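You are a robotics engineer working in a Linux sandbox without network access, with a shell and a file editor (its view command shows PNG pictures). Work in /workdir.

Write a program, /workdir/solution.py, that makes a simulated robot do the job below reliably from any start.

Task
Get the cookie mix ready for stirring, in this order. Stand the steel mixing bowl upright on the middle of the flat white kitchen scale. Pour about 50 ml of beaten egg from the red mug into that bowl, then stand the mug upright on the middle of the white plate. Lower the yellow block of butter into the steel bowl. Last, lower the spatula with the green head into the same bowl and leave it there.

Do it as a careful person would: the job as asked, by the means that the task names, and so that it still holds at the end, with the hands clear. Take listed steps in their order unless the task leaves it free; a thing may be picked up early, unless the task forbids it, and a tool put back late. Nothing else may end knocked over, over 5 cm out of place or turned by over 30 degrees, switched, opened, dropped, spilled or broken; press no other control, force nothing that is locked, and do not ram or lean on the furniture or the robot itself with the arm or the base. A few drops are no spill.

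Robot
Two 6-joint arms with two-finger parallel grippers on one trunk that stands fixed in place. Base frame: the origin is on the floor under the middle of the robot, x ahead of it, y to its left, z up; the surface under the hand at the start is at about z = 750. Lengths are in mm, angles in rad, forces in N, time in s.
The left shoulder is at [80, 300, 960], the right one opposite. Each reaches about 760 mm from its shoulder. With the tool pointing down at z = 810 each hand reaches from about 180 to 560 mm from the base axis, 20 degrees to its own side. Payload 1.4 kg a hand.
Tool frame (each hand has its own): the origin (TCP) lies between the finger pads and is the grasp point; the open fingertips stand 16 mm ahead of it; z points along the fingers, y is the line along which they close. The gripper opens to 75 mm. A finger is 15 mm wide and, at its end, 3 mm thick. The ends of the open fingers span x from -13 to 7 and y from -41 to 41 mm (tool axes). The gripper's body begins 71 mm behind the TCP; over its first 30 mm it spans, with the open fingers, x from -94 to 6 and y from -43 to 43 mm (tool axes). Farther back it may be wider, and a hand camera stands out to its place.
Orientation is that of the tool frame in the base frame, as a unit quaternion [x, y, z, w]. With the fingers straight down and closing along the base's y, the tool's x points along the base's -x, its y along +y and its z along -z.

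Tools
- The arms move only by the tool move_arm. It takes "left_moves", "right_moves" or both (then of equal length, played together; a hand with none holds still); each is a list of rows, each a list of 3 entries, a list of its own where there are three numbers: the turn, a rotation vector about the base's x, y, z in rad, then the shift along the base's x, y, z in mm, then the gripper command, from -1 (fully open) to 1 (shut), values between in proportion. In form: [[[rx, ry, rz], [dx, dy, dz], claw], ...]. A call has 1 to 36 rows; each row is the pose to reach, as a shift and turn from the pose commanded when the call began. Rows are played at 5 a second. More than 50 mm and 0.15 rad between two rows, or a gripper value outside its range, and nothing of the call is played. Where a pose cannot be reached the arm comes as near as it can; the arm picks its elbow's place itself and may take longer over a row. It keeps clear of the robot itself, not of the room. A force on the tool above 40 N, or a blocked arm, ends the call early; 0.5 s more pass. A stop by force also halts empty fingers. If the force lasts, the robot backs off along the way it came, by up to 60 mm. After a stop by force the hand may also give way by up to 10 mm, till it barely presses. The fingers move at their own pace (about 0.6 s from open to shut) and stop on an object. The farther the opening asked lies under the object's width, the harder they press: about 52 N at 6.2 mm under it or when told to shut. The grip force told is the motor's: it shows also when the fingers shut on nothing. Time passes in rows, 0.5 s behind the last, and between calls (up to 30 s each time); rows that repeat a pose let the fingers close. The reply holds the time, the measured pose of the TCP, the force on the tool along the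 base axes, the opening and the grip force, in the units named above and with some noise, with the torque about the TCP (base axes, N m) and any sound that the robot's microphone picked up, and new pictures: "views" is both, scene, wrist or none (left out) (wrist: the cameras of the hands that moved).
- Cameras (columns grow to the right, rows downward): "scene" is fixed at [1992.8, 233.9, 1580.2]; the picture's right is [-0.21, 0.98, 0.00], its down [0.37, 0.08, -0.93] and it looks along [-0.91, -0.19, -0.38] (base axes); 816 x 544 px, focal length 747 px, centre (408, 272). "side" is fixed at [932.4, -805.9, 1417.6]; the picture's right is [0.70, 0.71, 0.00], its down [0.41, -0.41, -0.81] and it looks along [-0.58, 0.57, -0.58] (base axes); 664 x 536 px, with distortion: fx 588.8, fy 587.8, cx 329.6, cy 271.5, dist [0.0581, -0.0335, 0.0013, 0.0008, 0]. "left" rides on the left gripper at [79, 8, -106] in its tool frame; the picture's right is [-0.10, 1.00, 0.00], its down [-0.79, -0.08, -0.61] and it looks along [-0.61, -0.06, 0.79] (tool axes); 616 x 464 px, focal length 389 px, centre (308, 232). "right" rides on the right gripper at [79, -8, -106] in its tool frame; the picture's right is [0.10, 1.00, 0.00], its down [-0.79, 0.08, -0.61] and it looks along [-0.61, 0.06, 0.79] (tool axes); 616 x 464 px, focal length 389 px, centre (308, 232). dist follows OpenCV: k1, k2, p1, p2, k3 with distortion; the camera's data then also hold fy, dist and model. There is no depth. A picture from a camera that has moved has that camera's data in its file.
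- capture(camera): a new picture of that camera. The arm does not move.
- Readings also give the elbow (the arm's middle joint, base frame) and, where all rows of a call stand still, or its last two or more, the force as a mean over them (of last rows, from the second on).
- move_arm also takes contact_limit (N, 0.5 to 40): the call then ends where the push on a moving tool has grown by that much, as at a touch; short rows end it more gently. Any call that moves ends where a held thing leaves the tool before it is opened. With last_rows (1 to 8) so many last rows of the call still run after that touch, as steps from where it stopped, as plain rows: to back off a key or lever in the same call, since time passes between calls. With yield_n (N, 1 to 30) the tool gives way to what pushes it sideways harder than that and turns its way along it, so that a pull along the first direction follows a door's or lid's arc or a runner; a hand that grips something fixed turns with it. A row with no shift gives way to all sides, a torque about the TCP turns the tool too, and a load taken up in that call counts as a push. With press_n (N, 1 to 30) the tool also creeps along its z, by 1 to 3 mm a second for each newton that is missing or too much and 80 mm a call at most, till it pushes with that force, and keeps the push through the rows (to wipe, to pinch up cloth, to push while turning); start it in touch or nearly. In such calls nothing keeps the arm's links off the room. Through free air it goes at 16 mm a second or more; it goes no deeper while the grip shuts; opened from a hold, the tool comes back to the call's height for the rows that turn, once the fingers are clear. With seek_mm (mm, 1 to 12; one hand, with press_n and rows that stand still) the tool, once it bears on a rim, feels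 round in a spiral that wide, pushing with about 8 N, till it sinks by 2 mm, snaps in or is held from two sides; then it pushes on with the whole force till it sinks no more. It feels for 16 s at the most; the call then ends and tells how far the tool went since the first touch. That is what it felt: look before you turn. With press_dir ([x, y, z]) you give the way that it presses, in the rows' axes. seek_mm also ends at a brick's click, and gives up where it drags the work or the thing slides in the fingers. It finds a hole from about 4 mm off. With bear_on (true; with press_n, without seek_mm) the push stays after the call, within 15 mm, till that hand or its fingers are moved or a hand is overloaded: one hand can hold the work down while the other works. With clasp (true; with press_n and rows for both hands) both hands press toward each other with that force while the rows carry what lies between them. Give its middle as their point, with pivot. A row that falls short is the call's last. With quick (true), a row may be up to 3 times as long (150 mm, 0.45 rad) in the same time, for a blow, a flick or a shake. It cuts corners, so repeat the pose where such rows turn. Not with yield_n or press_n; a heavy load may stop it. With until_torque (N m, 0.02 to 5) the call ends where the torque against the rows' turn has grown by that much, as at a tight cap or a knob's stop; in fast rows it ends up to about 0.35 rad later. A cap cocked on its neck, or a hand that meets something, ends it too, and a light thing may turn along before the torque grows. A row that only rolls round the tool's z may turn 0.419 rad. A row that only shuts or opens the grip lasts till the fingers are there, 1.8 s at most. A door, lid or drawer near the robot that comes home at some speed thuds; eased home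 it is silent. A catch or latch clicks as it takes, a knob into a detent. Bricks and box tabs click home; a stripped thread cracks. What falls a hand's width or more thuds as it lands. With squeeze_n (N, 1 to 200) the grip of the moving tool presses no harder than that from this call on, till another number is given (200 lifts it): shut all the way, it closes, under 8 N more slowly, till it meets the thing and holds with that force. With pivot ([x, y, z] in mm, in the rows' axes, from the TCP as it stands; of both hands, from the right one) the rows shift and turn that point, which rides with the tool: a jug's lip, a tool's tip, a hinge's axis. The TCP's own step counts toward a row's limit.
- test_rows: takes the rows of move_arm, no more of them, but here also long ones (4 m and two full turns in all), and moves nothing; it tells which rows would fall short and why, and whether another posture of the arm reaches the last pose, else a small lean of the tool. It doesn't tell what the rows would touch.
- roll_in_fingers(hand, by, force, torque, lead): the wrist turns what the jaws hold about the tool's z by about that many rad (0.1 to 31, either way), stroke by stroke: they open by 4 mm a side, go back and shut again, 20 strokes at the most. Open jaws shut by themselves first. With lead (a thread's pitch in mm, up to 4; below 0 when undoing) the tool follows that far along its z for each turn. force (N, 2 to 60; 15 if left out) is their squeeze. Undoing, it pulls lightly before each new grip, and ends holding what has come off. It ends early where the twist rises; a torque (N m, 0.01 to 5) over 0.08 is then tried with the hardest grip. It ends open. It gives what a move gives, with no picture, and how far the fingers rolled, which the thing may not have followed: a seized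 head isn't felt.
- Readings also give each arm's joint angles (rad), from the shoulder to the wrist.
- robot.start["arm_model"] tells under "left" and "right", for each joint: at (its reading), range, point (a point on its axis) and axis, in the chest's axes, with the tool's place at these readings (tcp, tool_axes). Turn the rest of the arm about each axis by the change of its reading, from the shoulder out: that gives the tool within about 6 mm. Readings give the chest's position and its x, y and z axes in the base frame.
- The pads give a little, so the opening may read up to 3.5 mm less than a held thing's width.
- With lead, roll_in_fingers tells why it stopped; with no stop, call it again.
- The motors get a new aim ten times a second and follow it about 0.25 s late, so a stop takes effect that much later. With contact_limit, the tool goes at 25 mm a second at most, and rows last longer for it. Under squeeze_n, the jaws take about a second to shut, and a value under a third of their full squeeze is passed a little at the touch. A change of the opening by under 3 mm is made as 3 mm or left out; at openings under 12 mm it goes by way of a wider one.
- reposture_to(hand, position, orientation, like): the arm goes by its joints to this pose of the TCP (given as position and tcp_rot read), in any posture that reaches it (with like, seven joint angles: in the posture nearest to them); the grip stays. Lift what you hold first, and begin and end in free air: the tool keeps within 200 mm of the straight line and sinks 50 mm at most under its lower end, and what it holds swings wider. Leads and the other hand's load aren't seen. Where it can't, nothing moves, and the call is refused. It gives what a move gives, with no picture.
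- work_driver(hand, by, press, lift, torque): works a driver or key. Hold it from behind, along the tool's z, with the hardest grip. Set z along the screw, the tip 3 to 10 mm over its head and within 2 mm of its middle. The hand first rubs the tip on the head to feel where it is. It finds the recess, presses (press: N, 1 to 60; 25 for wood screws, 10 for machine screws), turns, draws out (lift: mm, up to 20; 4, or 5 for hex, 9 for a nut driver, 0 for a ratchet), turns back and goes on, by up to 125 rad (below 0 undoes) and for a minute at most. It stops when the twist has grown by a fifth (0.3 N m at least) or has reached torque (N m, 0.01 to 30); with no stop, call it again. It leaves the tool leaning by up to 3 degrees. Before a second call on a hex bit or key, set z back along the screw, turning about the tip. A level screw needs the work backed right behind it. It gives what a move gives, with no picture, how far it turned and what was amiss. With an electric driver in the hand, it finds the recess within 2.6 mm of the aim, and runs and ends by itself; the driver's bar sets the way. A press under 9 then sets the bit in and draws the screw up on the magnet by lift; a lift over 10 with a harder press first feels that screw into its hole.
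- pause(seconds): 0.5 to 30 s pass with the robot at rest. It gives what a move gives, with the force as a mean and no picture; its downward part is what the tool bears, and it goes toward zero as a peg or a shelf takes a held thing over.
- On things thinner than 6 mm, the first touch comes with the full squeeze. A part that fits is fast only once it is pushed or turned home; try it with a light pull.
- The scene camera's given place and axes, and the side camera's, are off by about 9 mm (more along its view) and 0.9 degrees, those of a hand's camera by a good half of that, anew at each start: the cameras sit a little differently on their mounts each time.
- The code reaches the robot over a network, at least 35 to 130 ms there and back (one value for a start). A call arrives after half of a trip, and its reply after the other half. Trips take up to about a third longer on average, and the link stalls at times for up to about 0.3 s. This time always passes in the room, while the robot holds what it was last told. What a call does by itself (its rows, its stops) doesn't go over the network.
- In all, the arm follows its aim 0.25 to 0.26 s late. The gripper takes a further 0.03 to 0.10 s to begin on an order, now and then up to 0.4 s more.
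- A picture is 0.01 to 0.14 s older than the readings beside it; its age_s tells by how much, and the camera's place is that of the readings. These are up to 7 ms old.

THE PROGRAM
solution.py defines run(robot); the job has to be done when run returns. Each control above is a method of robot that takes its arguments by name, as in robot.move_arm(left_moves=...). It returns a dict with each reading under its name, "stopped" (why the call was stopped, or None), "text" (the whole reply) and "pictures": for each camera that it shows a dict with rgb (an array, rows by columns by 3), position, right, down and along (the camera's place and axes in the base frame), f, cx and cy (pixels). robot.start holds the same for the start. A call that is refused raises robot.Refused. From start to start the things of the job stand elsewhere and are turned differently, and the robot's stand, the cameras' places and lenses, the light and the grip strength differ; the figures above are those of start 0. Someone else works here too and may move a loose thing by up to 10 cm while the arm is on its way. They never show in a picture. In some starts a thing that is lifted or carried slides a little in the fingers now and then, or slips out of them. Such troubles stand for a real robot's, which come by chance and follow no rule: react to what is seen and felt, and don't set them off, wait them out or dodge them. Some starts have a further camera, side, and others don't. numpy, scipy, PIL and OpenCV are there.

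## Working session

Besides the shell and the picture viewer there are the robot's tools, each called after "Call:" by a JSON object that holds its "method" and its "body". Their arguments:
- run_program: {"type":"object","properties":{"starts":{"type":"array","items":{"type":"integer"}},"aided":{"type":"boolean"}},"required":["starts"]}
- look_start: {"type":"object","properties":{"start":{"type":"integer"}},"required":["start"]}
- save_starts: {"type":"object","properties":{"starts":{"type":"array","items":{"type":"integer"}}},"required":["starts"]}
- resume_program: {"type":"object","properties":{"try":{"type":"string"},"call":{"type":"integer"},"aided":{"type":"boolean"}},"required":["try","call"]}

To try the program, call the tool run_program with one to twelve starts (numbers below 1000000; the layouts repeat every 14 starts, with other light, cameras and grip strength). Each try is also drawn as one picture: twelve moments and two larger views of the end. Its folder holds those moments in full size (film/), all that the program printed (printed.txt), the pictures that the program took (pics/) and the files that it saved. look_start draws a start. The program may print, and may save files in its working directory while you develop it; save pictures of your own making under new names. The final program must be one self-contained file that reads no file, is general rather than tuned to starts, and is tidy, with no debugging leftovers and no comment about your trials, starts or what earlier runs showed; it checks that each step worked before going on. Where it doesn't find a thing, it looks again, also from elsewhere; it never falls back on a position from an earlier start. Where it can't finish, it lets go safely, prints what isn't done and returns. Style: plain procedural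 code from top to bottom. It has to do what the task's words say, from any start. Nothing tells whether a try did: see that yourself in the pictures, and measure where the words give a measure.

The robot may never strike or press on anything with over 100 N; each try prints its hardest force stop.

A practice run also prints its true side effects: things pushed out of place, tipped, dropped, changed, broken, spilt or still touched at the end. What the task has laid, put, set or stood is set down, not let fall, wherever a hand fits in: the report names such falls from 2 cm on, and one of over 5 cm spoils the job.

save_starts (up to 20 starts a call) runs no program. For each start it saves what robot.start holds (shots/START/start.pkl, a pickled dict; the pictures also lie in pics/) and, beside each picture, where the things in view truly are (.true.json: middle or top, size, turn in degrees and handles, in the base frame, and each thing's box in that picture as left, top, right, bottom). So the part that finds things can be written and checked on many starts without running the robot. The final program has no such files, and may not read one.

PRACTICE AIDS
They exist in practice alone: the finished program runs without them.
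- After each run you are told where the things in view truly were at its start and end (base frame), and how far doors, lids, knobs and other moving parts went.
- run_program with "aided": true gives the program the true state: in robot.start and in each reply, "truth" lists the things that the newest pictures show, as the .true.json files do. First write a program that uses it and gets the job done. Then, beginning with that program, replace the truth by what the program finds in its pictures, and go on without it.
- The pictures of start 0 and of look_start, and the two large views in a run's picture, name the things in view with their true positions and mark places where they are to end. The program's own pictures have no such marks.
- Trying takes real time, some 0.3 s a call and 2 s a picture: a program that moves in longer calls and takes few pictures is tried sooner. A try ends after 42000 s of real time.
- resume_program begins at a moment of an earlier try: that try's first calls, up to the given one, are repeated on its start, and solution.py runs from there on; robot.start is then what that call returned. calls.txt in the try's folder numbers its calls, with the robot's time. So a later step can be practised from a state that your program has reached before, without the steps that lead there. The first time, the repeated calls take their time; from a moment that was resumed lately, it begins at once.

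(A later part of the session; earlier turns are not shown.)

```bash
cd /workdir && cat src/p2_vision.py
```

```text
# ---------------------------------------------------------------- pictures

FINGER = np.array([(7, 0, 16), (7, 4, 16), (-9, 0, 16), (-45, 0, -20), (-94, 0, -60), (7, 25, -45), (7, 33, -71), (7, 0, -71)])
FINGERTIP = np.array([6.0, 1.5, 15.5])
WOOD = np.array([-0.18, -0.3, 5.0])
CELL = 3.0
REACHES = (16, 16, 13, 10, 7, 5, 4, 3, 2.5, 2.5)
EDGE_NOISE, FINE_DEPTH = 1.5, 270.0
EDGE_STEP = {"blue": 0.035, "dark": 0.025, "steel": 0.03, "red": 0.04, "yellow": 0.012, "green": 0.04}


def project(lens, camera, points):
    local = (np.asarray(points, float) - camera[:3, 3]) @ camera[:3, :3]
    return local[..., :2] / np.maximum(local[..., 2:], 1.0) * lens["f"] + (lens["cx"], lens["cy"])


def sample(image, pixels):
    grid = np.asarray(pixels, np.float32).reshape(len(pixels), -1, 2)
    values = cv2.remap(image, grid[..., 0], grid[..., 1], cv2.INTER_LINEAR, borderMode=cv2.BORDER_CONSTANT)
    return values.reshape(pixels.shape[:-1] + image.shape[2:])


def finger_points(points, side, width):
    return (points + (0, width / 2, 0)) * (1, side, 1)


def view_of(S, hand, reply):
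    """A hand camera's picture with its colours measured against the table's wood."""
    picture, width = reply["pictures"][hand], S.reply[hand + "_width"]
    joints = read_joints(S.reply, hand)
    mount = inverse(forward(S.arms[hand], joints)[0]) @ read_camera(picture)
    free = np.zeros(picture["rgb"].shape[:2], np.uint8)
    free[2:int(0.8 * len(free)), 2:-2] = 1
    for side in (-1, 1):
        corners = project(picture, S.arms[hand].mount @ mount_error(S.mean, hand), finger_points(FINGER, side, width))
        corners = cv2.convexHull(np.clip(corners, -3000, 3000).astype(np.int32))
        cv2.fillConvexPoly(free, corners, 0)
        cv2.polylines(free, [corners], True, 0, 10 if len(S.arms[hand].stills) > 2 else 30)
    logs = np.log(cv2.GaussianBlur(picture["rgb"].astype(np.float32), (0, 0), 0.9) + 10)
    red, green, blue = logs.transpose(2, 0, 1)
    tones = np.dstack([green - red, blue - green, green])
    woody = (free > 0) & (np.abs(tones[..., :2] - WOOD[:2]) < (0.1, 0.12)).all(axis=2) & (green > 4.3)
    if woody.mean() > 0.15:
        S.wood[hand] = np.median(tones[woody], axis=0)
    greener, bluer, brighter = (tones - S.wood.get(hand, WOOD)).astype(np.float32).transpose(2, 0, 1)
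    pale = ramp(greener, -0.02, 0.07) * ramp(bluer, 0.08, 0.18) * ramp(greener, 0.5, 0.4)
    colours = {
        "white": pale * ramp(bluer, 0.17, 0.26) * ramp(brighter, -0.55, -0.3),
        "red": ramp(greener, -0.2, -0.36),
        "green": ramp(greener, 0.28, 0.4) * ramp(bluer, 0.3, 0.2),
        "yellow": ramp(greener, 0.04, 0.1) * ramp(greener, 0.35, 0.27) * ramp(bluer, 0.15, 0.08) * ramp(brighter, -0.3, -0.05),
    }
    channels = {"blue": blue, "dark": -red, "steel": 2 * blue - red - 0.5 * green,
                "red": red - green, "yellow": 1.25 * green - red - 0.1 * blue, "green": green - red}
    return SimpleNamespace(hand=hand, lens=picture, joints=joints, mount=mount, free=free.astype(np.float32),
                           colours=colours, channels=channels, logs=logs)


def fit_mount(S, hand):
    """Corrects the camera's mount by the open fingertips, which stay dark in every picture."""
    arm, slot = S.arms[hand], slice(SLOTS[hand].stop - 6, SLOTS[hand].stop)
    brightest = cv2.GaussianBlur(np.max([still.max(axis=2) for still in arm.stills], axis=0).astype(np.float32), (0, 0), 0.7)
    tips = np.array([finger_points(FINGERTIP, side, 75.0) for side in (-1, 1)])
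    found = []
    for column, row in project(arm.lens, arm.mount, tips).astype(int):
        window = brightest[row - 40:row + 70, column - 45:column + 45]
        low, high = np.percentile(window, [8, 70])
        _, labels, stats, _ = cv2.connectedComponentsWithStats((window < 0.55 * low + 0.45 * high).astype(np.uint8))
        if len(stats) < 2:
            return
        rows, columns = np.nonzero(labels == 1 + stats[1:, cv2.CC_STAT_AREA].argmax())
        found += [column - 45 + columns[rows <= rows.min() + 3].mean(), row - 40 + rows.min()]

    def expected(errors):
        return project(arm.lens, arm.mount @ pose(errors[3:], turn(errors[:3])), tips).ravel()

    slope = np.zeros((4, len(S.mean)))
    slope[:, slot] = np.array([expected(S.mean[slot] + step) - expected(S.mean[slot]) for step in 1e-4 * np.eye(6)]).T / 1e-4
    surprise, spread = found - expected(S.mean[slot]), slope @ S.cover @ slope.T + 1.5 ** 2 * np.eye(4)
    if surprise @ np.linalg.solve(spread, surprise) < 25:
        gain = np.linalg.solve(spread, slope @ S.cover).T
        S.mean, S.cover = S.mean + gain @ surprise, S.cover - gain @ slope @ S.cover


def silhouette(lens, camera, matrix, points):
    """Points along the outline that a convex shape shows: in its frame, in the picture, and the outward normals."""
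    local = carry(inverse(camera) @ matrix, points)
    points = points[local[:, 2] > 25]
    if len(points) < 4:
        return np.zeros((0, 3)), np.zeros((0, 2)), np.zeros((0, 2))
    pixels = project(lens, camera, carry(matrix, points))
    order = ConvexHull(pixels, qhull_options="QJ").vertices
    order = np.r_[order, order[0]]
    sides = np.diff(pixels[order], axis=0)
    lengths = np.r_[0, np.cumsum(np.linalg.norm(sides, axis=1))]
    marks = np.linspace(0, lengths[-1], int(np.clip(lengths[-1] / 5, 24, 120)), endpoint=False) + 0.3
    along = np.array([np.interp(marks, lengths, points[order, k]) for k in range(3)]).T
    sides = unit(sides[np.clip(np.searchsorted(lengths, marks) - 1, 0, len(sides) - 1)])
    return along, project(lens, camera, carry(matrix, along)), np.c_[sides[:, 1], -sides[:, 0]]


def edges_near(view, channel, pixels, normals, reach):
    """Where a channel drops along each normal, and whether it clearly does."""
    steps = np.arange(-reach - 1.5, reach + 1.6, 0.5)
    tangents = np.c_[-normals[:, 1], normals[:, 0]]
    lines = pixels[:, None] + steps[:, None] * normals[:, None]
    values = np.mean([sample(view.channels[channel], lines + side * tangents[:, None]) for side in (-1.5, 0, 1.5)], axis=0)
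    free = sample(view.free, lines) > 0.99
    drops, steps = (values[:, :-4] - values[:, 4:]) / 2 * (free[:, :-4] & free[:, 4:]), steps[2:-2]
    peaks = (drops[:, 1:-1] >= drops[:, :-2]) & (drops[:, 1:-1] >= drops[:, 2:])
    worth = peaks * np.sqrt(np.maximum(drops[:, 1:-1], 0)) * np.exp(-0.5 * (steps[1:-1] / reach) ** 2)
    rows, best = np.arange(len(pixels)), worth.argmax(axis=1) + 1
    before, peak, after = drops[rows, best - 1], drops[rows, best], drops[rows, best + 1]
    offsets = steps[best] + 0.25 * np.clip((before - after) / np.minimum(before - 2 * peak + after, -1e-9), -1, 1)
    return pixels + offsets[:, None] * normals, (peak > EDGE_STEP[channel]) & peaks[rows, best - 1]


def fit(S, view, name, reference, prior, reaches, first=None):
    """An iterated Kalman update that lays a thing's outlines on the picture's edges. It changes nothing in S."""
    (mean, cover), slot, size = prior, SLOTS[name], len(S.mean)
    start, spread = np.r_[mean, np.zeros(6)], np.diag(np.r_[np.zeros(size), PICTURE_SPREAD ** 2])
    spread[:size, :size] = cover
    state = start if first is None else np.r_[first, np.zeros(6)]
    for reach in reaches:
        camera, arm_slope = true_camera(S, view, state)
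        camera, matrix = nudged(camera, state[size:]), nudged(reference, state[slot])
        slopes, misses, shown, whole = [np.zeros((0, 12))], [np.zeros(0)], 0, 0
        for points, channel in OUTLINES[name]:
            along, pixels, normals = silhouette(view.lens, camera, matrix, points)
            if not len(along):
                return None
            world = carry(matrix, along)
            local = carry(inverse(camera), world)
            slack = np.clip(FINE_DEPTH / local[:, 2].mean(), 1, 2.5)
            edges, clear = edges_near(view, channel, pixels, normals, reach * slack)
            free = sample(view.free, pixels) > 0.99
            shown, whole = shown + free.sum(), whole + len(free)
            pull = np.c_[normals, -(normals * local[:, :2]).sum(axis=1) / local[:, 2]] * view.lens["f"] / local[:, 2:]
            pull = pull @ camera[:3, :3].T
            slope = np.c_[np.cross(pull, world - camera[:3, 3]), -pull, np.cross(world - matrix[:3, 3], pull), pull]
            slopes.append(slope[clear & free] / slack)
            misses.append(((edges - pixels) * normals).sum(axis=1)[clear & free] / slack)
        slopes, misses = np.vstack(slopes), np.concatenate(misses)
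        if len(misses) < 12:
            return None
        link = np.zeros((12, size + 6))
        link[:6, SLOTS[view.hand]], link[:6, size:], link[6:, slot] = arm_slope, np.eye(6), np.eye(6)
        local_spread, moved = link @ spread @ link.T, link @ (state - start)
        left = misses
        for _ in range(3):
            weights = 1 / (1 + (left / (0.45 * reach)) ** 2) ** (1 if reach > 6 else 2) / max(EDGE_NOISE, 0.35 * reach) ** 2
            knowledge = slopes.T @ (weights[:, None] * slopes)
            mixer = np.linalg.inv(np.eye(12) + knowledge @ local_spread)
            push = mixer @ (slopes.T @ (weights * (misses + slopes @ moved)))
            left = misses + slopes @ (moved - local_spread @ push)
        state = start + spread @ link.T @ push
    cover = (spread - spread @ link.T @ mixer @ knowledge @ link @ spread)[:size, :size]
    return SimpleNamespace(mean=state[:size], cover=(cover + cover.T) / 2, reference=reference,
                           camera=nudged(true_camera(S, view, state)[0], state[size:]), pose=nudged(reference, state[slot]),
                           shown=shown / whole, match=(np.abs(left) < 1.3).sum() / shown, strain=push @ local_spread @ push)


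def face_scores(view, name, pixels, free):
    """For each yaw, how well a thing's face covers its colour in a picture as seen from above."""
    _, outline, colour, yaws = FACES[name]
    likeness = (2 * sample(view.colours[colour], pixels) - 1) * free
    middle, disc = int(np.abs(outline[:, :2]).max() * 1.3 / CELL) + 8, cv2.getStructuringElement(cv2.MORPH_ELLIPSE, (11, 11))
    scores = []
    for yaw in yaws:
        face = np.zeros((2 * middle + 1,) * 2, np.float32)
        cv2.fillConvexPoly(face, cv2.convexHull(np.rint(carry(spin(UP, yaw), outline)[:, :2] / CELL + middle).astype(np.int32)), 1)
        around, border = cv2.dilate(face, disc) - face, face - cv2.erode(face, disc)
        scores.append(cv2.filter2D(likeness, -1, (face / face.sum() + border / border.sum()) / 2 - 0.6 * around / around.sum()))
    return scores


def rim_scores(view, name, pixels, free):
    """How well a round rim lies on edges that drop outward, in a picture as seen from above."""
    _, outline, channel, _ = FACES[name]
    above = cv2.GaussianBlur(sample(view.channels[channel], pixels), (0, 0), 1.0)
    slopes = -np.dstack(np.gradient(above)[::-1]) * (cv2.erode(free.astype(np.float32), np.ones((5, 5)))[..., None] > 0.99)
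    slopes /= np.linalg.norm(slopes, axis=2, keepdims=True) + 0.02
    radius = np.abs(outline[:, :2]).max() / CELL
    offsets = np.dstack(np.meshgrid(*[np.arange(-int(radius) - 4, int(radius) + 5)] * 2))
    band = np.exp(-0.5 * ((np.linalg.norm(offsets, axis=2) - radius) / 0.8) ** 2)
    score = sum(cv2.filter2D(slopes[..., k], -1, band * unit(offsets)[..., k] / band.sum()) for k in (0, 1))
    if name == "mug":
        nearby = (np.linalg.norm(offsets, axis=2) > radius).astype(np.float32)
        score *= ramp(cv2.filter2D(sample(view.colours["red"], pixels) * free, -1, nearby / nearby.sum()), 0.0, 0.04)
    return [score + 0.4]


def candidates(S, view, name, mean, near):
    """The likeliest poses of a thing in a picture."""
    height, _, _, yaws = FACES[name]
    camera = true_camera(S, view, mean)[0]
    xs, ys = np.arange(40, 900, CELL), camera[1, 3] + np.arange(-600, 600, CELL)
    grid = np.dstack([*np.meshgrid(xs, ys), np.full((len(ys), len(xs)), TABLE + height + S.supports[name])])
    pixels = project(view.lens, camera, grid)
    free = sample(view.free, pixels) * ((grid - camera[:3, 3]) @ camera[:3, 2] > 30)
    allowed = (grid[..., 0] > 130) & (grid[..., 0] < 740)
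    if near is not None:
        allowed &= np.linalg.norm(grid[..., :2] - near[:2, 3], axis=2) < 160
    scores = np.array((rim_scores if name in ("bowl", "mug") else face_scores)(view, name, pixels, free)) * allowed
    best, found = scores.max(axis=0), []
    while len(found) < 3 and best.max() > 0.62:
        row, column = np.unravel_index(best.argmax(), best.shape)
        found.append(standing(grid[row, column], yaws[scores[:, row, column].argmax()], S.supports[name]))
        best[np.linalg.norm(grid - grid[row, column], axis=2) < 35] = 0
    return found


def share(view, colour, camera, points):
    """How much of a colour the picture has at some points; None if it hardly shows them."""
    pixels = project(view.lens, camera, points)
    free = sample(view.free, pixels) > 0.99
    return sample(view.colours[colour], pixels)[free].mean() if free.mean() > 0.3 else None


def display_contrast(view, camera, matrix):
    """How much darker the scale is at its display than at the same place of the other end."""
    patch = np.array([(x, y, 0) for x in (-7, 0, 7) for y in range(-24, 25, 6)])
    levels = []
    for middle in (DISPLAY, DISPLAY + (26, 0, 0)):
        pixels = project(view.lens, camera, carry(matrix, patch + middle))
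        free = sample(view.free, pixels) > 0.99
        if free.mean() < 0.4:
            return 0.0
        levels.append(np.median(sample(view.logs, pixels)[free] @ (1.0, -1.0, 0.5)))
    return levels[1] - levels[0]


def trusted(result, least_shown=0.45):
    return result is not None and result.shown >= least_shown and result.match >= 0.6 and result.strain < 40


def search(S, view, name, near=None):
    """The best fit of a thing in a picture, whatever was known of its pose."""
    prior, results = forgetting(S, name, RESTING_SPREAD), []
    slope = true_camera(S, view, S.mean)[1][:3]
    arm_cover = S.cover[SLOTS[view.hand], SLOTS[view.hand]]
    variances, directions = np.linalg.eigh(slope @ arm_cover @ slope.T)
    doubt = np.zeros(len(S.mean))
    doubt[SLOTS[view.hand]] = arm_cover @ slope.T @ directions[:, -1] / np.sqrt(variances[-1])
    for sigmas in (0, -1.3, 1.3) if variances[-1] > np.radians(1.5) ** 2 else (0,):
        first = prior[0] + sigmas * doubt
        for guess in candidates(S, view, name, first, near):
            for flip in (0, 180) if name in ("scale", "spatula") else (0,):
                result = fit(S, view, name, guess @ spin(UP, flip), prior, REACHES, first)
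                if trusted(result) and (name != "scale" or display_contrast(view, result.camera, result.pose) > 0.08):
                    results.append(result)
    return max(results, key=lambda result: result.match * result.shown ** 0.5, default=None)


def adopt(S, name, result):
    S.mean, S.cover, S.references[name] = result.mean.copy(), result.cover, result.pose
    S.mean[SLOTS[name]] = 0


def unblocked(S, view, name):
    """The view without the parts where tall things stand before a thing."""
    camera, free = true_camera(S, view, S.mean)[0], view.free.copy()
    far = np.linalg.norm(where(S, name)[:3, 3] - camera[:3, 3]) if name in S.references else 0
    for other in ({"bowl", "mug"} & set(S.references) | set(S.held)) - {name}:
        points = carry(where(S, other), BODIES[other])
        ahead = points[(points - camera[:3, 3]) @ camera[:3, 2] > 10]
        if len(ahead) > 2 and (other in S.held or np.linalg.norm(points.mean(axis=0) - camera[:3, 3]) < far + 30):
            hull = cv2.convexHull(np.clip(project(view.lens, camera, ahead), -9000, 9000).astype(np.int32))
            cv2.fillConvexPoly(free, hull, 0)
            cv2.polylines(free, [hull], True, 0, 8)
    return SimpleNamespace(**dict(vars(view), free=free))


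def observe(S, view, name, least_shown=0.35):
    """Updates a resting thing from a picture. Tells whether the picture shows it, there or elsewhere."""
    view = unblocked(S, view, name)
    known = name in S.references
    result = fit(S, view, name, S.references[name], (S.mean, S.cover), REACHES[1:]) if known else None
    if not (trusted(result, least_shown) and result.strain < 22):
        result = search(S, view, name, where(S, name) if known else None)
        if result is None:
            return False
        S.handle_score *= name != "mug"
    adopt(S, name, result)
    if name == "mug":
        find_handle(S, view, result.camera)
    return True


def find_handle(S, view, camera):
    """Turns the mug's frame toward the red that stands out from its body."""
    mug = where(S, "mug")
    body = project(view.lens, camera, carry(mug, OUTLINES["mug"][1][0]))
    body = cv2.convexHull(np.clip(body, -3000, 3000).astype(np.int32))
    outside = view.free.copy()
    cv2.fillConvexPoly(outside, body, 0)
    cv2.polylines(outside, [body], True, 0, 6)
    yaws = np.arange(0, 360, 4)
    pixels = project(view.lens, camera, np.array([carry(mug @ spin(UP, yaw), MUG_HANDLE) for yaw in yaws]))
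    scores = sample(outside * (2 * view.colours["red"] - 1), pixels).mean(axis=1)
    scores = (scores + np.roll(scores, 1) + np.roll(scores, -1)) / 3
    say('   handle', float(scores.max()) * 10, yaws[scores.argmax()], np.linalg.norm(camera[:3, 3] - mug[:3, 3]))
    if scores.max() > max(0.25, 0.85 * S.handle_score):
        S.references["mug"] = S.references["mug"] @ spin(UP, yaws[scores.argmax()])
        S.handle_score = scores.max()


def fit_loosely(S, view, name, pivot, degrees, shift, least_shown):
    """A thing's pose as this camera has it, free to swing about a point; None if it is not seen there."""
    reference, slot = where(S, name), SLOTS[name]
    swing = np.eye(6)
    swing[3:, :3] = np.cross(np.eye(3), reference[:3, 3] - pivot).T
    mean, cover = S.mean.copy(), np.zeros_like(S.cover)
    mean[slot], cover[slot, slot] = 0, swing @ np.diag(np.r_[[np.radians(degrees)] * 3, [shift] * 3] ** 2) @ swing.T
    result = fit(S, unblocked(S, view, name), name, reference, (mean, cover), (24, 24, 20) + REACHES)
    return true_camera(S, view, mean)[0] @ inverse(result.camera) @ result.pose if trusted(result, least_shown) else None


def observe_held(S, view, name):
    """Measures how a held thing sits in the fingers. Tells whether the picture shows it."""
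    hand = S.held[name][0]
    tool = true_tool(S, hand)
    seen = fit_loosely(S, view, name, tool[:3, 3], 7, 3 if hand == view.hand else 8, 0.2)
    if seen is not None:
        S.held[name] = (hand, inverse(tool) @ seen)
    return seen is not None
```

```bash
cd /workdir && cat src/p3_motion.py src/p4_handling.py
```

```text
# ---------------------------------------------------------------- moving

CRUISE = 930.0
STIFFNESS = np.array([80.0, 80.0, 80.0, 10.0, 10.0, 10.0])
OPEN, SHUT = -1.0, 1.0
PARKED = {"left": tool_down((300, 420, 990), 10), "right": tool_down((300, -420, 990), -10)}

# Points in the tool frame of a shut finger's edges, and of the gripper's body, the wrist, the camera and its stalk.
FINGER_EDGES = np.array([(x, 3 + 3 * part, 16 - 87 * part) for part in np.linspace(0, 0.8, 5) for x in (7, -13 - 81 * part)])
HAND = np.array([(x, y, z) for x in (6, -19, -44, -69, -94) for y in (-45, -22, 0, 22, 45) for z in (-71, -100)]
                + [point for z in (-130, -170) for point in ring(38, z, -44, count=8)]
                + [(x, y, z) for x in (72, 104) for y in (-20, 20) for z in (-100, -132)] + [(30, 0, -112), (55, 0, -112)], float)


def claw_for(width):
    return 1 - 2 * width / 75


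def hand_points(width):
    return np.vstack([finger_points(FINGER_EDGES, side, width) for side in (-1, 1)] + [HAND])


def box_distance(points, low, high):
    beyond = np.maximum(np.subtract(low, points), np.subtract(points, high))
    return np.linalg.norm(np.maximum(beyond, 0), axis=1) + np.minimum(beyond.max(axis=1), 0)


def bowl_wall(heights):
    return np.interp(heights, [0, 10, 25, 50, 75, 92, 95, 101], [58, 76, 91, 103, 109, 111, 117, 117])


def clearance(S, points, ignore=()):
    """The least distance of some points from the robot's shelf and the known things."""
    distances = [box_distance(points, (-100, -400, 840), (150, 400, 925))]
    for name in set(S.references) - set(S.held) - set(ignore):
        local = carry(inverse(where(S, name)), points)
        rounded = np.c_[np.linalg.norm(local[:, :2], axis=1), 0 * local[:, 1], local[:, 2]]
        if name == "bowl":
            rounded[:, 0] -= bowl_wall(local[:, 2])
            distances.append(box_distance(rounded, (-500, -500, 0), (0, 500, BOWL_HEIGHT)))
        elif name == "mug":
            distances.append(box_distance(rounded, (-500, -500, 0), (MUG_RADIUS, 500, MUG_HEIGHT)))
            distances.append(box_distance(local, (0, -8, 20), (77, 8, 86)))
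        elif name == "plate":
            distances.append(box_distance(rounded, (-500, -500, 0), (100, 500, 22)))
        elif name == "spatula":
            distances.append(box_distance(local, (SPATULA_END, -11, 0), (0, 11, 13)))
            distances.append(box_distance(local, (-54, -27, 0), (SPATULA_TIP, 27, 11)))
        else:
            corners = OUTLINES[name][0][0]
            distances.append(box_distance(local, (*corners.min(axis=0)[:2], 0), corners.max(axis=0)))
    return np.min(distances)


def shifted(matrix, shift):
    return pose(matrix[:3, 3] + shift, matrix[:3, :3])


def between(a, b, part):
    return pose(a[:3, 3] + part * (b[:3, 3] - a[:3, 3]), turn(part * turn_vector(b @ inverse(a))) @ a[:3, :3])


def reachable(S, hand, *tools):
    joints = None
    for tool in tools:
        joints, room = solve_joints(S, hand, tool, joints)
        if room < 0.09:
            return False
    return True


def eased(S, hand, tool):
    """A pose in free air, with the fingers swung away from the shoulder by as much as the wrist needs."""
    axis = np.cross(tool[:3, 3] - S.arms[hand].points[0], UP)
    choices = [spin(axis, degrees, tool[:3, 3]) @ tool for degrees in range(0, 36, 5)]
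    return next((choice for choice in choices if reachable(S, hand, choice)), tool)


def play(S, hand, origin, poses, hold=1, **options):
    """Leads a hand's command as from one pose through the others. Returns why it was stopped, or None."""
    arm = S.arms[hand]
    for part in np.array_split(np.arange(len(poses)), 1 + len(poses) // 21):
        rows = [[turn_vector(poses[i] @ inverse(origin)).tolist(), (poses[i][:3, 3] - origin[:3, 3]).tolist(), arm.claw] for i in part]
        S.reply = S.robot.move_arm(**{hand + "_moves": rows + rows[-1:] * hold * int(part[-1] == len(poses) - 1)}, **options)
        arm.command, origin = nudged(arm.command, np.r_[rows[-1][0], rows[-1][1]]), poses[part[-1]]
        if S.reply["stopped"]:
            arm.command = read_tool(S.reply, hand)
            break
    if arm.claw == SHUT and S.reply[hand + "_width"] < arm.gripped:
        raise Slipped
    return S.reply["stopped"]


def aim(arm, joints, load):
    """The command at which the soft joints come to some readings under a load (newtons, point in the tool frame)."""
    tool, links = forward(arm, joints)
    if load is None:
        return tool
    torques = [np.cross(carry(tool, load[1]) - point, -UP * load[0]) @ axis / 1000 for point, axis, _ in links]
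    return forward(arm, joints - np.divide(torques, STIFFNESS))[0]


def paced(poses, step, sweep):
    """Rows along a line of poses, at most step mm and sweep degrees apart, gentler at both ends."""
    effort = [max(np.linalg.norm(b[:3, 3] - a[:3, 3]) / step, np.degrees(np.linalg.norm(turn_vector(b @ inverse(a)))) / sweep, 1e-6)
              for a, b in zip(poses, poses[1:])]
    marks = np.r_[0, np.cumsum(effort)]
    count = int(np.ceil(marks[-1])) + 2 * (marks[-1] > 1)
    pace = np.minimum(np.minimum(np.arange(count) + 1, count - np.arange(count)) / 3, 1)
    places = np.interp(np.cumsum(pace) / pace.sum() * marks[-1], marks, np.arange(len(poses)))
    return [between(poses[min(int(p), len(poses) - 2)], poses[min(int(p), len(poses) - 2) + 1], p - min(int(p), len(poses) - 2))
            for p in places]


def move(S, hand, *targets, origin=None, step=35, sweep=7.5, hold=1, **options):
    """Moves the true tool in straight lines through some poses, counting from where it is or from an earlier target."""
    arm, joints = S.arms[hand], read_joints(S.reply, hand)
    poses = [aim(arm, joints if origin is None else solve_joints(S, hand, origin, joints)[0], arm.borne)]
    for target in targets:
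        joints = solve_joints(S, hand, target, joints)[0]
        poses.append(aim(arm, joints, arm.load))
    arm.borne = arm.load
    return play(S, hand, poses[0], paced(poses, step, sweep), hold, **options)


def settle(S, hand, target, within=2.0, degrees=1.0, tries=3):
    """Takes out what the soft joints have left of a move."""
    for _ in range(tries):
        tool = true_tool(S, hand)
        if np.linalg.norm(tool[:3, 3] - target[:3, 3]) < within and np.linalg.norm(turn_vector(tool @ inverse(target))) < np.radians(degrees):
            return
        move(S, hand, between(tool, target, 0.8))


def travel(S, hand, target, cruise=CRUISE, step=42, sweep=8.0, hold=2, **options):
    """Goes to a pose by way of the joints, above everything on the table."""
    arm, tool = S.arms[hand], true_tool(S, hand)
    S.cover[SLOTS[hand], SLOTS[hand]] += arm.drift
    over = [eased(S, hand, shifted(p, UP * (cruise - p[2, 3]))) if p[2, 3] < cruise else p for p in (tool, target)]
    first = solve_joints(S, hand, over[0], read_joints(S.reply, hand))[0]
    last = solve_joints(S, hand, over[1])[0]
    poses = [aim(arm, read_joints(S.reply, hand), arm.borne)]
    for part in np.linspace(0, 1, 13):
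        way = aim(arm, first + part * (last - first), arm.load)
        poses.append(shifted(way, UP * max(cruise - 15 - way[2, 3], 0)))
    poses.append(aim(arm, solve_joints(S, hand, target, last)[0], arm.load))
    arm.borne = arm.load
    return play(S, hand, poses[0], paced(poses, step, sweep), hold, **options)


def unload(S, hand):
    """Lets the command back to where the tool is, so that the arm does not spring when the fingers open."""
    arm = S.arms[hand]
    arm.load = arm.borne = None
    play(S, hand, arm.command, paced([arm.command, read_tool(S.reply, hand)], 14, 2.5))


def set_claw(S, hand, claw, **options):
    S.arms[hand].claw = claw
    S.reply = S.robot.move_arm(**{hand + "_moves": [[[0, 0, 0], [0, 0, 0], claw]] * 2}, **options)
    return S.reply[hand + "_width"]


# ---------------------------------------------------------------- looking

SWEEP = [(380, 450, 760), (350, 270, 760), (380, 90, 760), (540, 200, 800),
         (260, 150, 760), (260, 400, 760), (500, 400, 780), (380, 600, 760), (520, 20, 800)]
VIEW_DISTANCE = {"scale": 330, "plate": 330, "bowl": 320, "mug": 230, "butter": 280, "spatula": 280}


def snapshot(S, hand):
    reply, arm = S.robot.capture(camera=hand), S.arms[hand]
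    if len(arm.stills) < 3 and S.reply[hand + "_width"] > 74:
        arm.stills.append(reply["pictures"][hand]["rgb"])
        if len(arm.stills) == 3:
            fit_mount(S, hand)
    return view_of(S, hand, reply)


def apart(points, others):
    return np.linalg.norm(points[:, None] - others, axis=2).min()


def other_hand(S, hand):
    other = HANDS[hand == "left"]
    return carry(true_tool(S, other), hand_points(S.reply[other + "_width"]))


def viewpoints(S, hand, point, distance, tilts=(-10, 0, 10, 20, 30)):
    """Tool poses that show a point above the fingertips, the steepest views first."""
    arm, found = S.arms[hand], []
    ahead, other = bearing(np.subtract(point, arm.points[0])), other_hand(S, hand)
    ray = arm.mount[:3, :3] @ unit((0, -0.3, 1))
    for swing in (0, -30, 30, -60, 60, -90, 90):
        for tilt in tilts:
            axes = tool_down((0, 0, 0), ahead + swing)[:3, :3] @ spin((0, 1, 0), -tilt)[:3, :3]
            tool = pose(point - axes @ (ray * distance + arm.mount[:3, 3]), axes)
            points = carry(tool, hand_points(75))
            if points[:, 2].min() > 885 and clearance(S, points) > 25 and apart(points, other) > 90:
                found.append((tilt + abs(swing) / 6, swing, tool))
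    used = []
    for _, swing, tool in sorted(found, key=lambda entry: entry[0]):
        if swing not in used and solve_joints(S, hand, tool)[1] > 0.1:
            used.append(swing)
            yield tool


def look(S, hand, tool, names):
    """Takes a picture from a pose and updates the things that it shows."""
    travel(S, hand, tool)
    view = snapshot(S, hand)
    return [name for name in names if name not in S.held and observe(S, view, name)]


def sight(S, name):
    """The point of a thing that a camera is aimed at."""
    return where(S, name)[:3, 3] + UP * FACES[name][0]


def survey(S, hand, wanted=None):
    """Sweeps a hand's half of the table, till the wanted thing is seen if there is one."""
    side = 1 if hand == "left" else -1
    for x, y, z in SWEEP[:None if wanted else 4]:
        for tool in islice(viewpoints(S, hand, np.array([x, side * y, z]), 340), 1):
            if wanted in look(S, hand, tool, THINGS):
                return True
    return False


def look_closely(S, hand, name, *others):
    """Looks at a thing where it was last seen, from several sides if need be, and at others that are in view."""
    for farther, skip in ((0, 0), (60, 0), (30, 1), (30, 2)):
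        for tool in islice(viewpoints(S, hand, sight(S, name), VIEW_DISTANCE[name] + farther), skip, skip + 1):
            if name in look(S, hand, tool, [name, *others]) and (name != "mug" or S.handle_score > 0):
                return True
    return False


def locate(S, hand, name, *others):
    """Makes sure where a thing is, searching the table for it if it has gone."""
    if name in S.references and look_closely(S, hand, name, *others):
        return
    for searcher in sorted(HANDS, key=lambda other: other != hand):
        if searcher not in [holder for holder, _ in S.held.values()]:
            S.references.pop(name, None)
            if searcher != hand:
                travel(S, hand, PARKED[hand])
            found = survey(S, searcher, name)
            if searcher != hand:
                travel(S, searcher, PARKED[searcher])
            if found and look_closely(S, hand, name, *others):
                return
    raise GiveUp(f"the {name} was not found")
# ---------------------------------------------------------------- taking and setting down

# For each thing: the hand, the fingers' opening before and after, where the straight approach begins, how
# far the fingers reach past its top, the squeeze, the least and greatest width, its weight and its middle.
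TAKING = {
    "bowl": SimpleNamespace(hand="left", opening=42, leaving=42, approach=85, depth=32,
                            squeeze=200, widths=(3, 22), weight=9.0, middle=(0, 0, 35)),
    "mug": SimpleNamespace(hand="right", opening=32, leaving=32, approach=85, depth=30,
                           squeeze=200, widths=(1.5, 18), weight=3.5, middle=(3, 0, 40)),
    "butter": SimpleNamespace(hand="left", opening=75, leaving=70, approach=100, depth=30,
                              squeeze=5, widths=(48, 60), weight=2.0, middle=(0, 0, 18)),
    "spatula": SimpleNamespace(hand="left", opening=65, leaving=36, approach=100, depth=14,
                               squeeze=200, widths=(8, 24), weight=0.6, middle=(-55, 0, 6)),
}


def rim_pinch(azimuth, side, radius, height, inward=0.0, along=0.0):
    """A grip across a round wall, in the thing's frame; side tells which finger is outside."""
    tool = spin((0, 1, 0), inward) @ tool_down((0, 0, 0), -90 * side)
    return spin(UP, azimuth) @ pose((radius, 0, height)) @ tool @ pose((along, 0, 0))


def backed(tool, distance):
    return tool @ pose((0, 0, -distance))


def awkwardness(S, hand, tool):
    """A cost for turning the hand away from its arm's direction."""
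    return abs(wrapped(bearing(-tool[:3, 0]) - bearing(tool[:3, 3] - S.arms[hand].points[0]))) / 10


def best_grip(S, name, grips):
    """Of some grips with their costs, the cheapest that the arm reaches, counting nearness to other things."""
    way, thing, rated = TAKING[name], where(S, name), []
    points = hand_points(way.opening)
    for cost, grip in grips:
        room = min(clearance(S, carry(backed(thing @ grip, back), points), [name]) for back in (0, 25, 50, 80))
        if room > 2:
            rated.append((cost + awkwardness(S, way.hand, thing @ grip) + 3 * max(22 - room, 0), grip))
    for _, grip in sorted(rated, key=lambda entry: entry[0]):
        if reachable(S, way.hand, thing @ grip, backed(thing @ grip, way.approach)):
            return grip
    raise GiveUp(f"the hand does not get at the {name}")


def withdraw(S, hand):
    """Draws the parted fingers back along themselves; they open fully with the next move."""
    move(S, hand, *[eased(S, hand, backed(true_tool(S, hand), back)) for back in (35, 75)], step=20)
    S.arms[hand].claw = OPEN


def unmoved(S, name, seen):
    """Looks whether a thing is still where it was seen. Failing twice to make it out at one place is put down to the view."""
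    if observe(S, snapshot(S, TAKING[name].hand), name, 0.15):
        say('   unmoved', gap(seen, where(S, name)))
        return gap(seen, where(S, name)) < 12 and seen[:3, 0] @ where(S, name)[:3, 0] > 0.95
    say('   UNSEEN', name)
    before, S.unseen = S.unseen, seen
    return before is not None and gap(before, seen) < 8


def take(S, name, grips):
    """Closes in on a thing that was just looked at, looking again on the way, and grips it. Tells whether it is held."""
    way, hand = TAKING[name], TAKING[name].hand
    seen, grip = where(S, name), best_grip(S, name, grips(S))
    travel(S, hand, backed(seen @ grip, way.approach), squeeze_n=200)
    if not unmoved(S, name, seen):
        return False
    tool = where(S, name) @ grip
    S.arms[hand].claw = claw_for(way.opening)
    if not move(S, hand, backed(tool, way.approach - 15), backed(tool, way.depth + 12), step=15):
        settle(S, hand, backed(tool, way.depth + 12))
        if unmoved(S, name, seen) and not move(S, hand, where(S, name) @ grip, step=8, contact_limit=18):
            settle(S, hand, where(S, name) @ grip, within=2.5, degrees=2, tries=2)
            tool, S.arms[hand].command = true_tool(S, hand), read_tool(S.reply, hand)
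            if way.widths[0] < set_claw(S, hand, SHUT, squeeze_n=way.squeeze) < way.widths[1]:
                S.sources[name], S.arms[hand].gripped = where(S, name), way.widths[0]
                S.held[name] = (hand, inverse(tool) @ where(S, name))
                return True
            set_claw(S, hand, claw_for(way.opening), squeeze_n=200)
    withdraw(S, hand)
    return False


def tool_for(S, name, target):
    """The tool's pose that puts a held thing at a pose."""
    return target @ inverse(S.held[name][1])


def levelled(matrix):
    """The pose stood upright by the least turn about its origin."""
    axis = np.cross(matrix[:3, 2], UP)
    return pose(matrix[:3, 3], turn(unit(axis) * np.radians(lean(matrix))) @ matrix[:3, :3])


def lift(S, name, height):
    """Raises a thing that was just gripped, first drawing it out from under the bowl's rim."""
    way, (hand, grip), start = TAKING[name], S.held[name], where(S, name)
    S.arms[hand].load = (way.weight, carry(grip, way.middle))
    tool, away = true_tool(S, hand), np.zeros(3)
    if name != "bowl":
        bowl = where(S, "bowl")[:3, 3]
        points = np.vstack([carry(start, BODIES[name]), carry(tool, hand_points(S.reply[hand + "_width"]))])
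        offsets = (points[points[:, 2] < bowl[2] + BOWL_HEIGHT + 10] - bowl) * (1, 1, 0)
        nearest = offsets[np.linalg.norm(offsets, axis=1).argmin()]
        away = unit(nearest) * max(BOWL_RADIUS + 18 - np.linalg.norm(nearest), 0)
    return move(S, hand, shifted(tool, UP * 10 + away * 0.4), shifted(tool, UP * 25 + away), shifted(tool, UP * height + away),
                step=14, sweep=2.5)


def best_place(S, name, places):
    """Of some poses for a held thing with their costs, the cheapest that the arm reaches."""
    hand = S.held[name][0]
    for _, place in sorted(places, key=lambda entry: entry[0] + 2 * awkwardness(S, hand, tool_for(S, name, entry[1]))):
        tool = tool_for(S, name, place)
        if reachable(S, hand, shifted(tool, UP * 15), tool):
            return place
    raise GiveUp(f"the arm does not reach the place for the {name}")


def hover(S, name, target, camera):
    """Brings a held thing level to a point, looking how it sits in the fingers. Returns the last view."""
    hand = S.held[name][0]
    for _ in range(3):
        view = snapshot(S, camera)
        observe_held(S, view, name)
        thing = where(S, name)
        if np.linalg.norm(thing[:3, 3] - target) < 5 and lean(thing) < 2.5:
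            break
        move(S, hand, tool_for(S, name, levelled(pose(target, thing[:3, :3]))), step=10, sweep=2.5, hold=2)
    return view


def set_down(S, name, place, press=6):
    """Lowers a held thing from above its place and lets it go."""
    hand, above = S.held[name][0], shifted(place, UP * 12)
    move(S, hand, tool_for(S, name, above), step=12, sweep=2.5)
    settle(S, hand, tool_for(S, name, above), within=3, degrees=1.5)
    move(S, hand, tool_for(S, name, shifted(place, -UP * press)), step=6, sweep=2)
    release(S, name)


def release(S, name):
    """Opens the fingers, draws them back and notes where the thing should now rest."""
    hand = S.held[name][0]
    S.arms[hand].gripped = 0.0
    unload(S, hand)
    thing = where(S, name)
    del S.held[name]
    base, reach, height = {"bowl": ("scale", 90, PAN[2]), "mug": ("plate", 55, PLATE_FLOOR)}.get(name, (None, 0, 0))
    S.supports[name] = height if base in S.references and gap(thing, where(S, base)) < reach else 0.0
    assume(S, name, standing(thing[:3, 3], bearing(thing[:3, 0]), S.supports[name]))
    set_claw(S, hand, claw_for(TAKING[name].leaving), squeeze_n=200)
    withdraw(S, hand)
```

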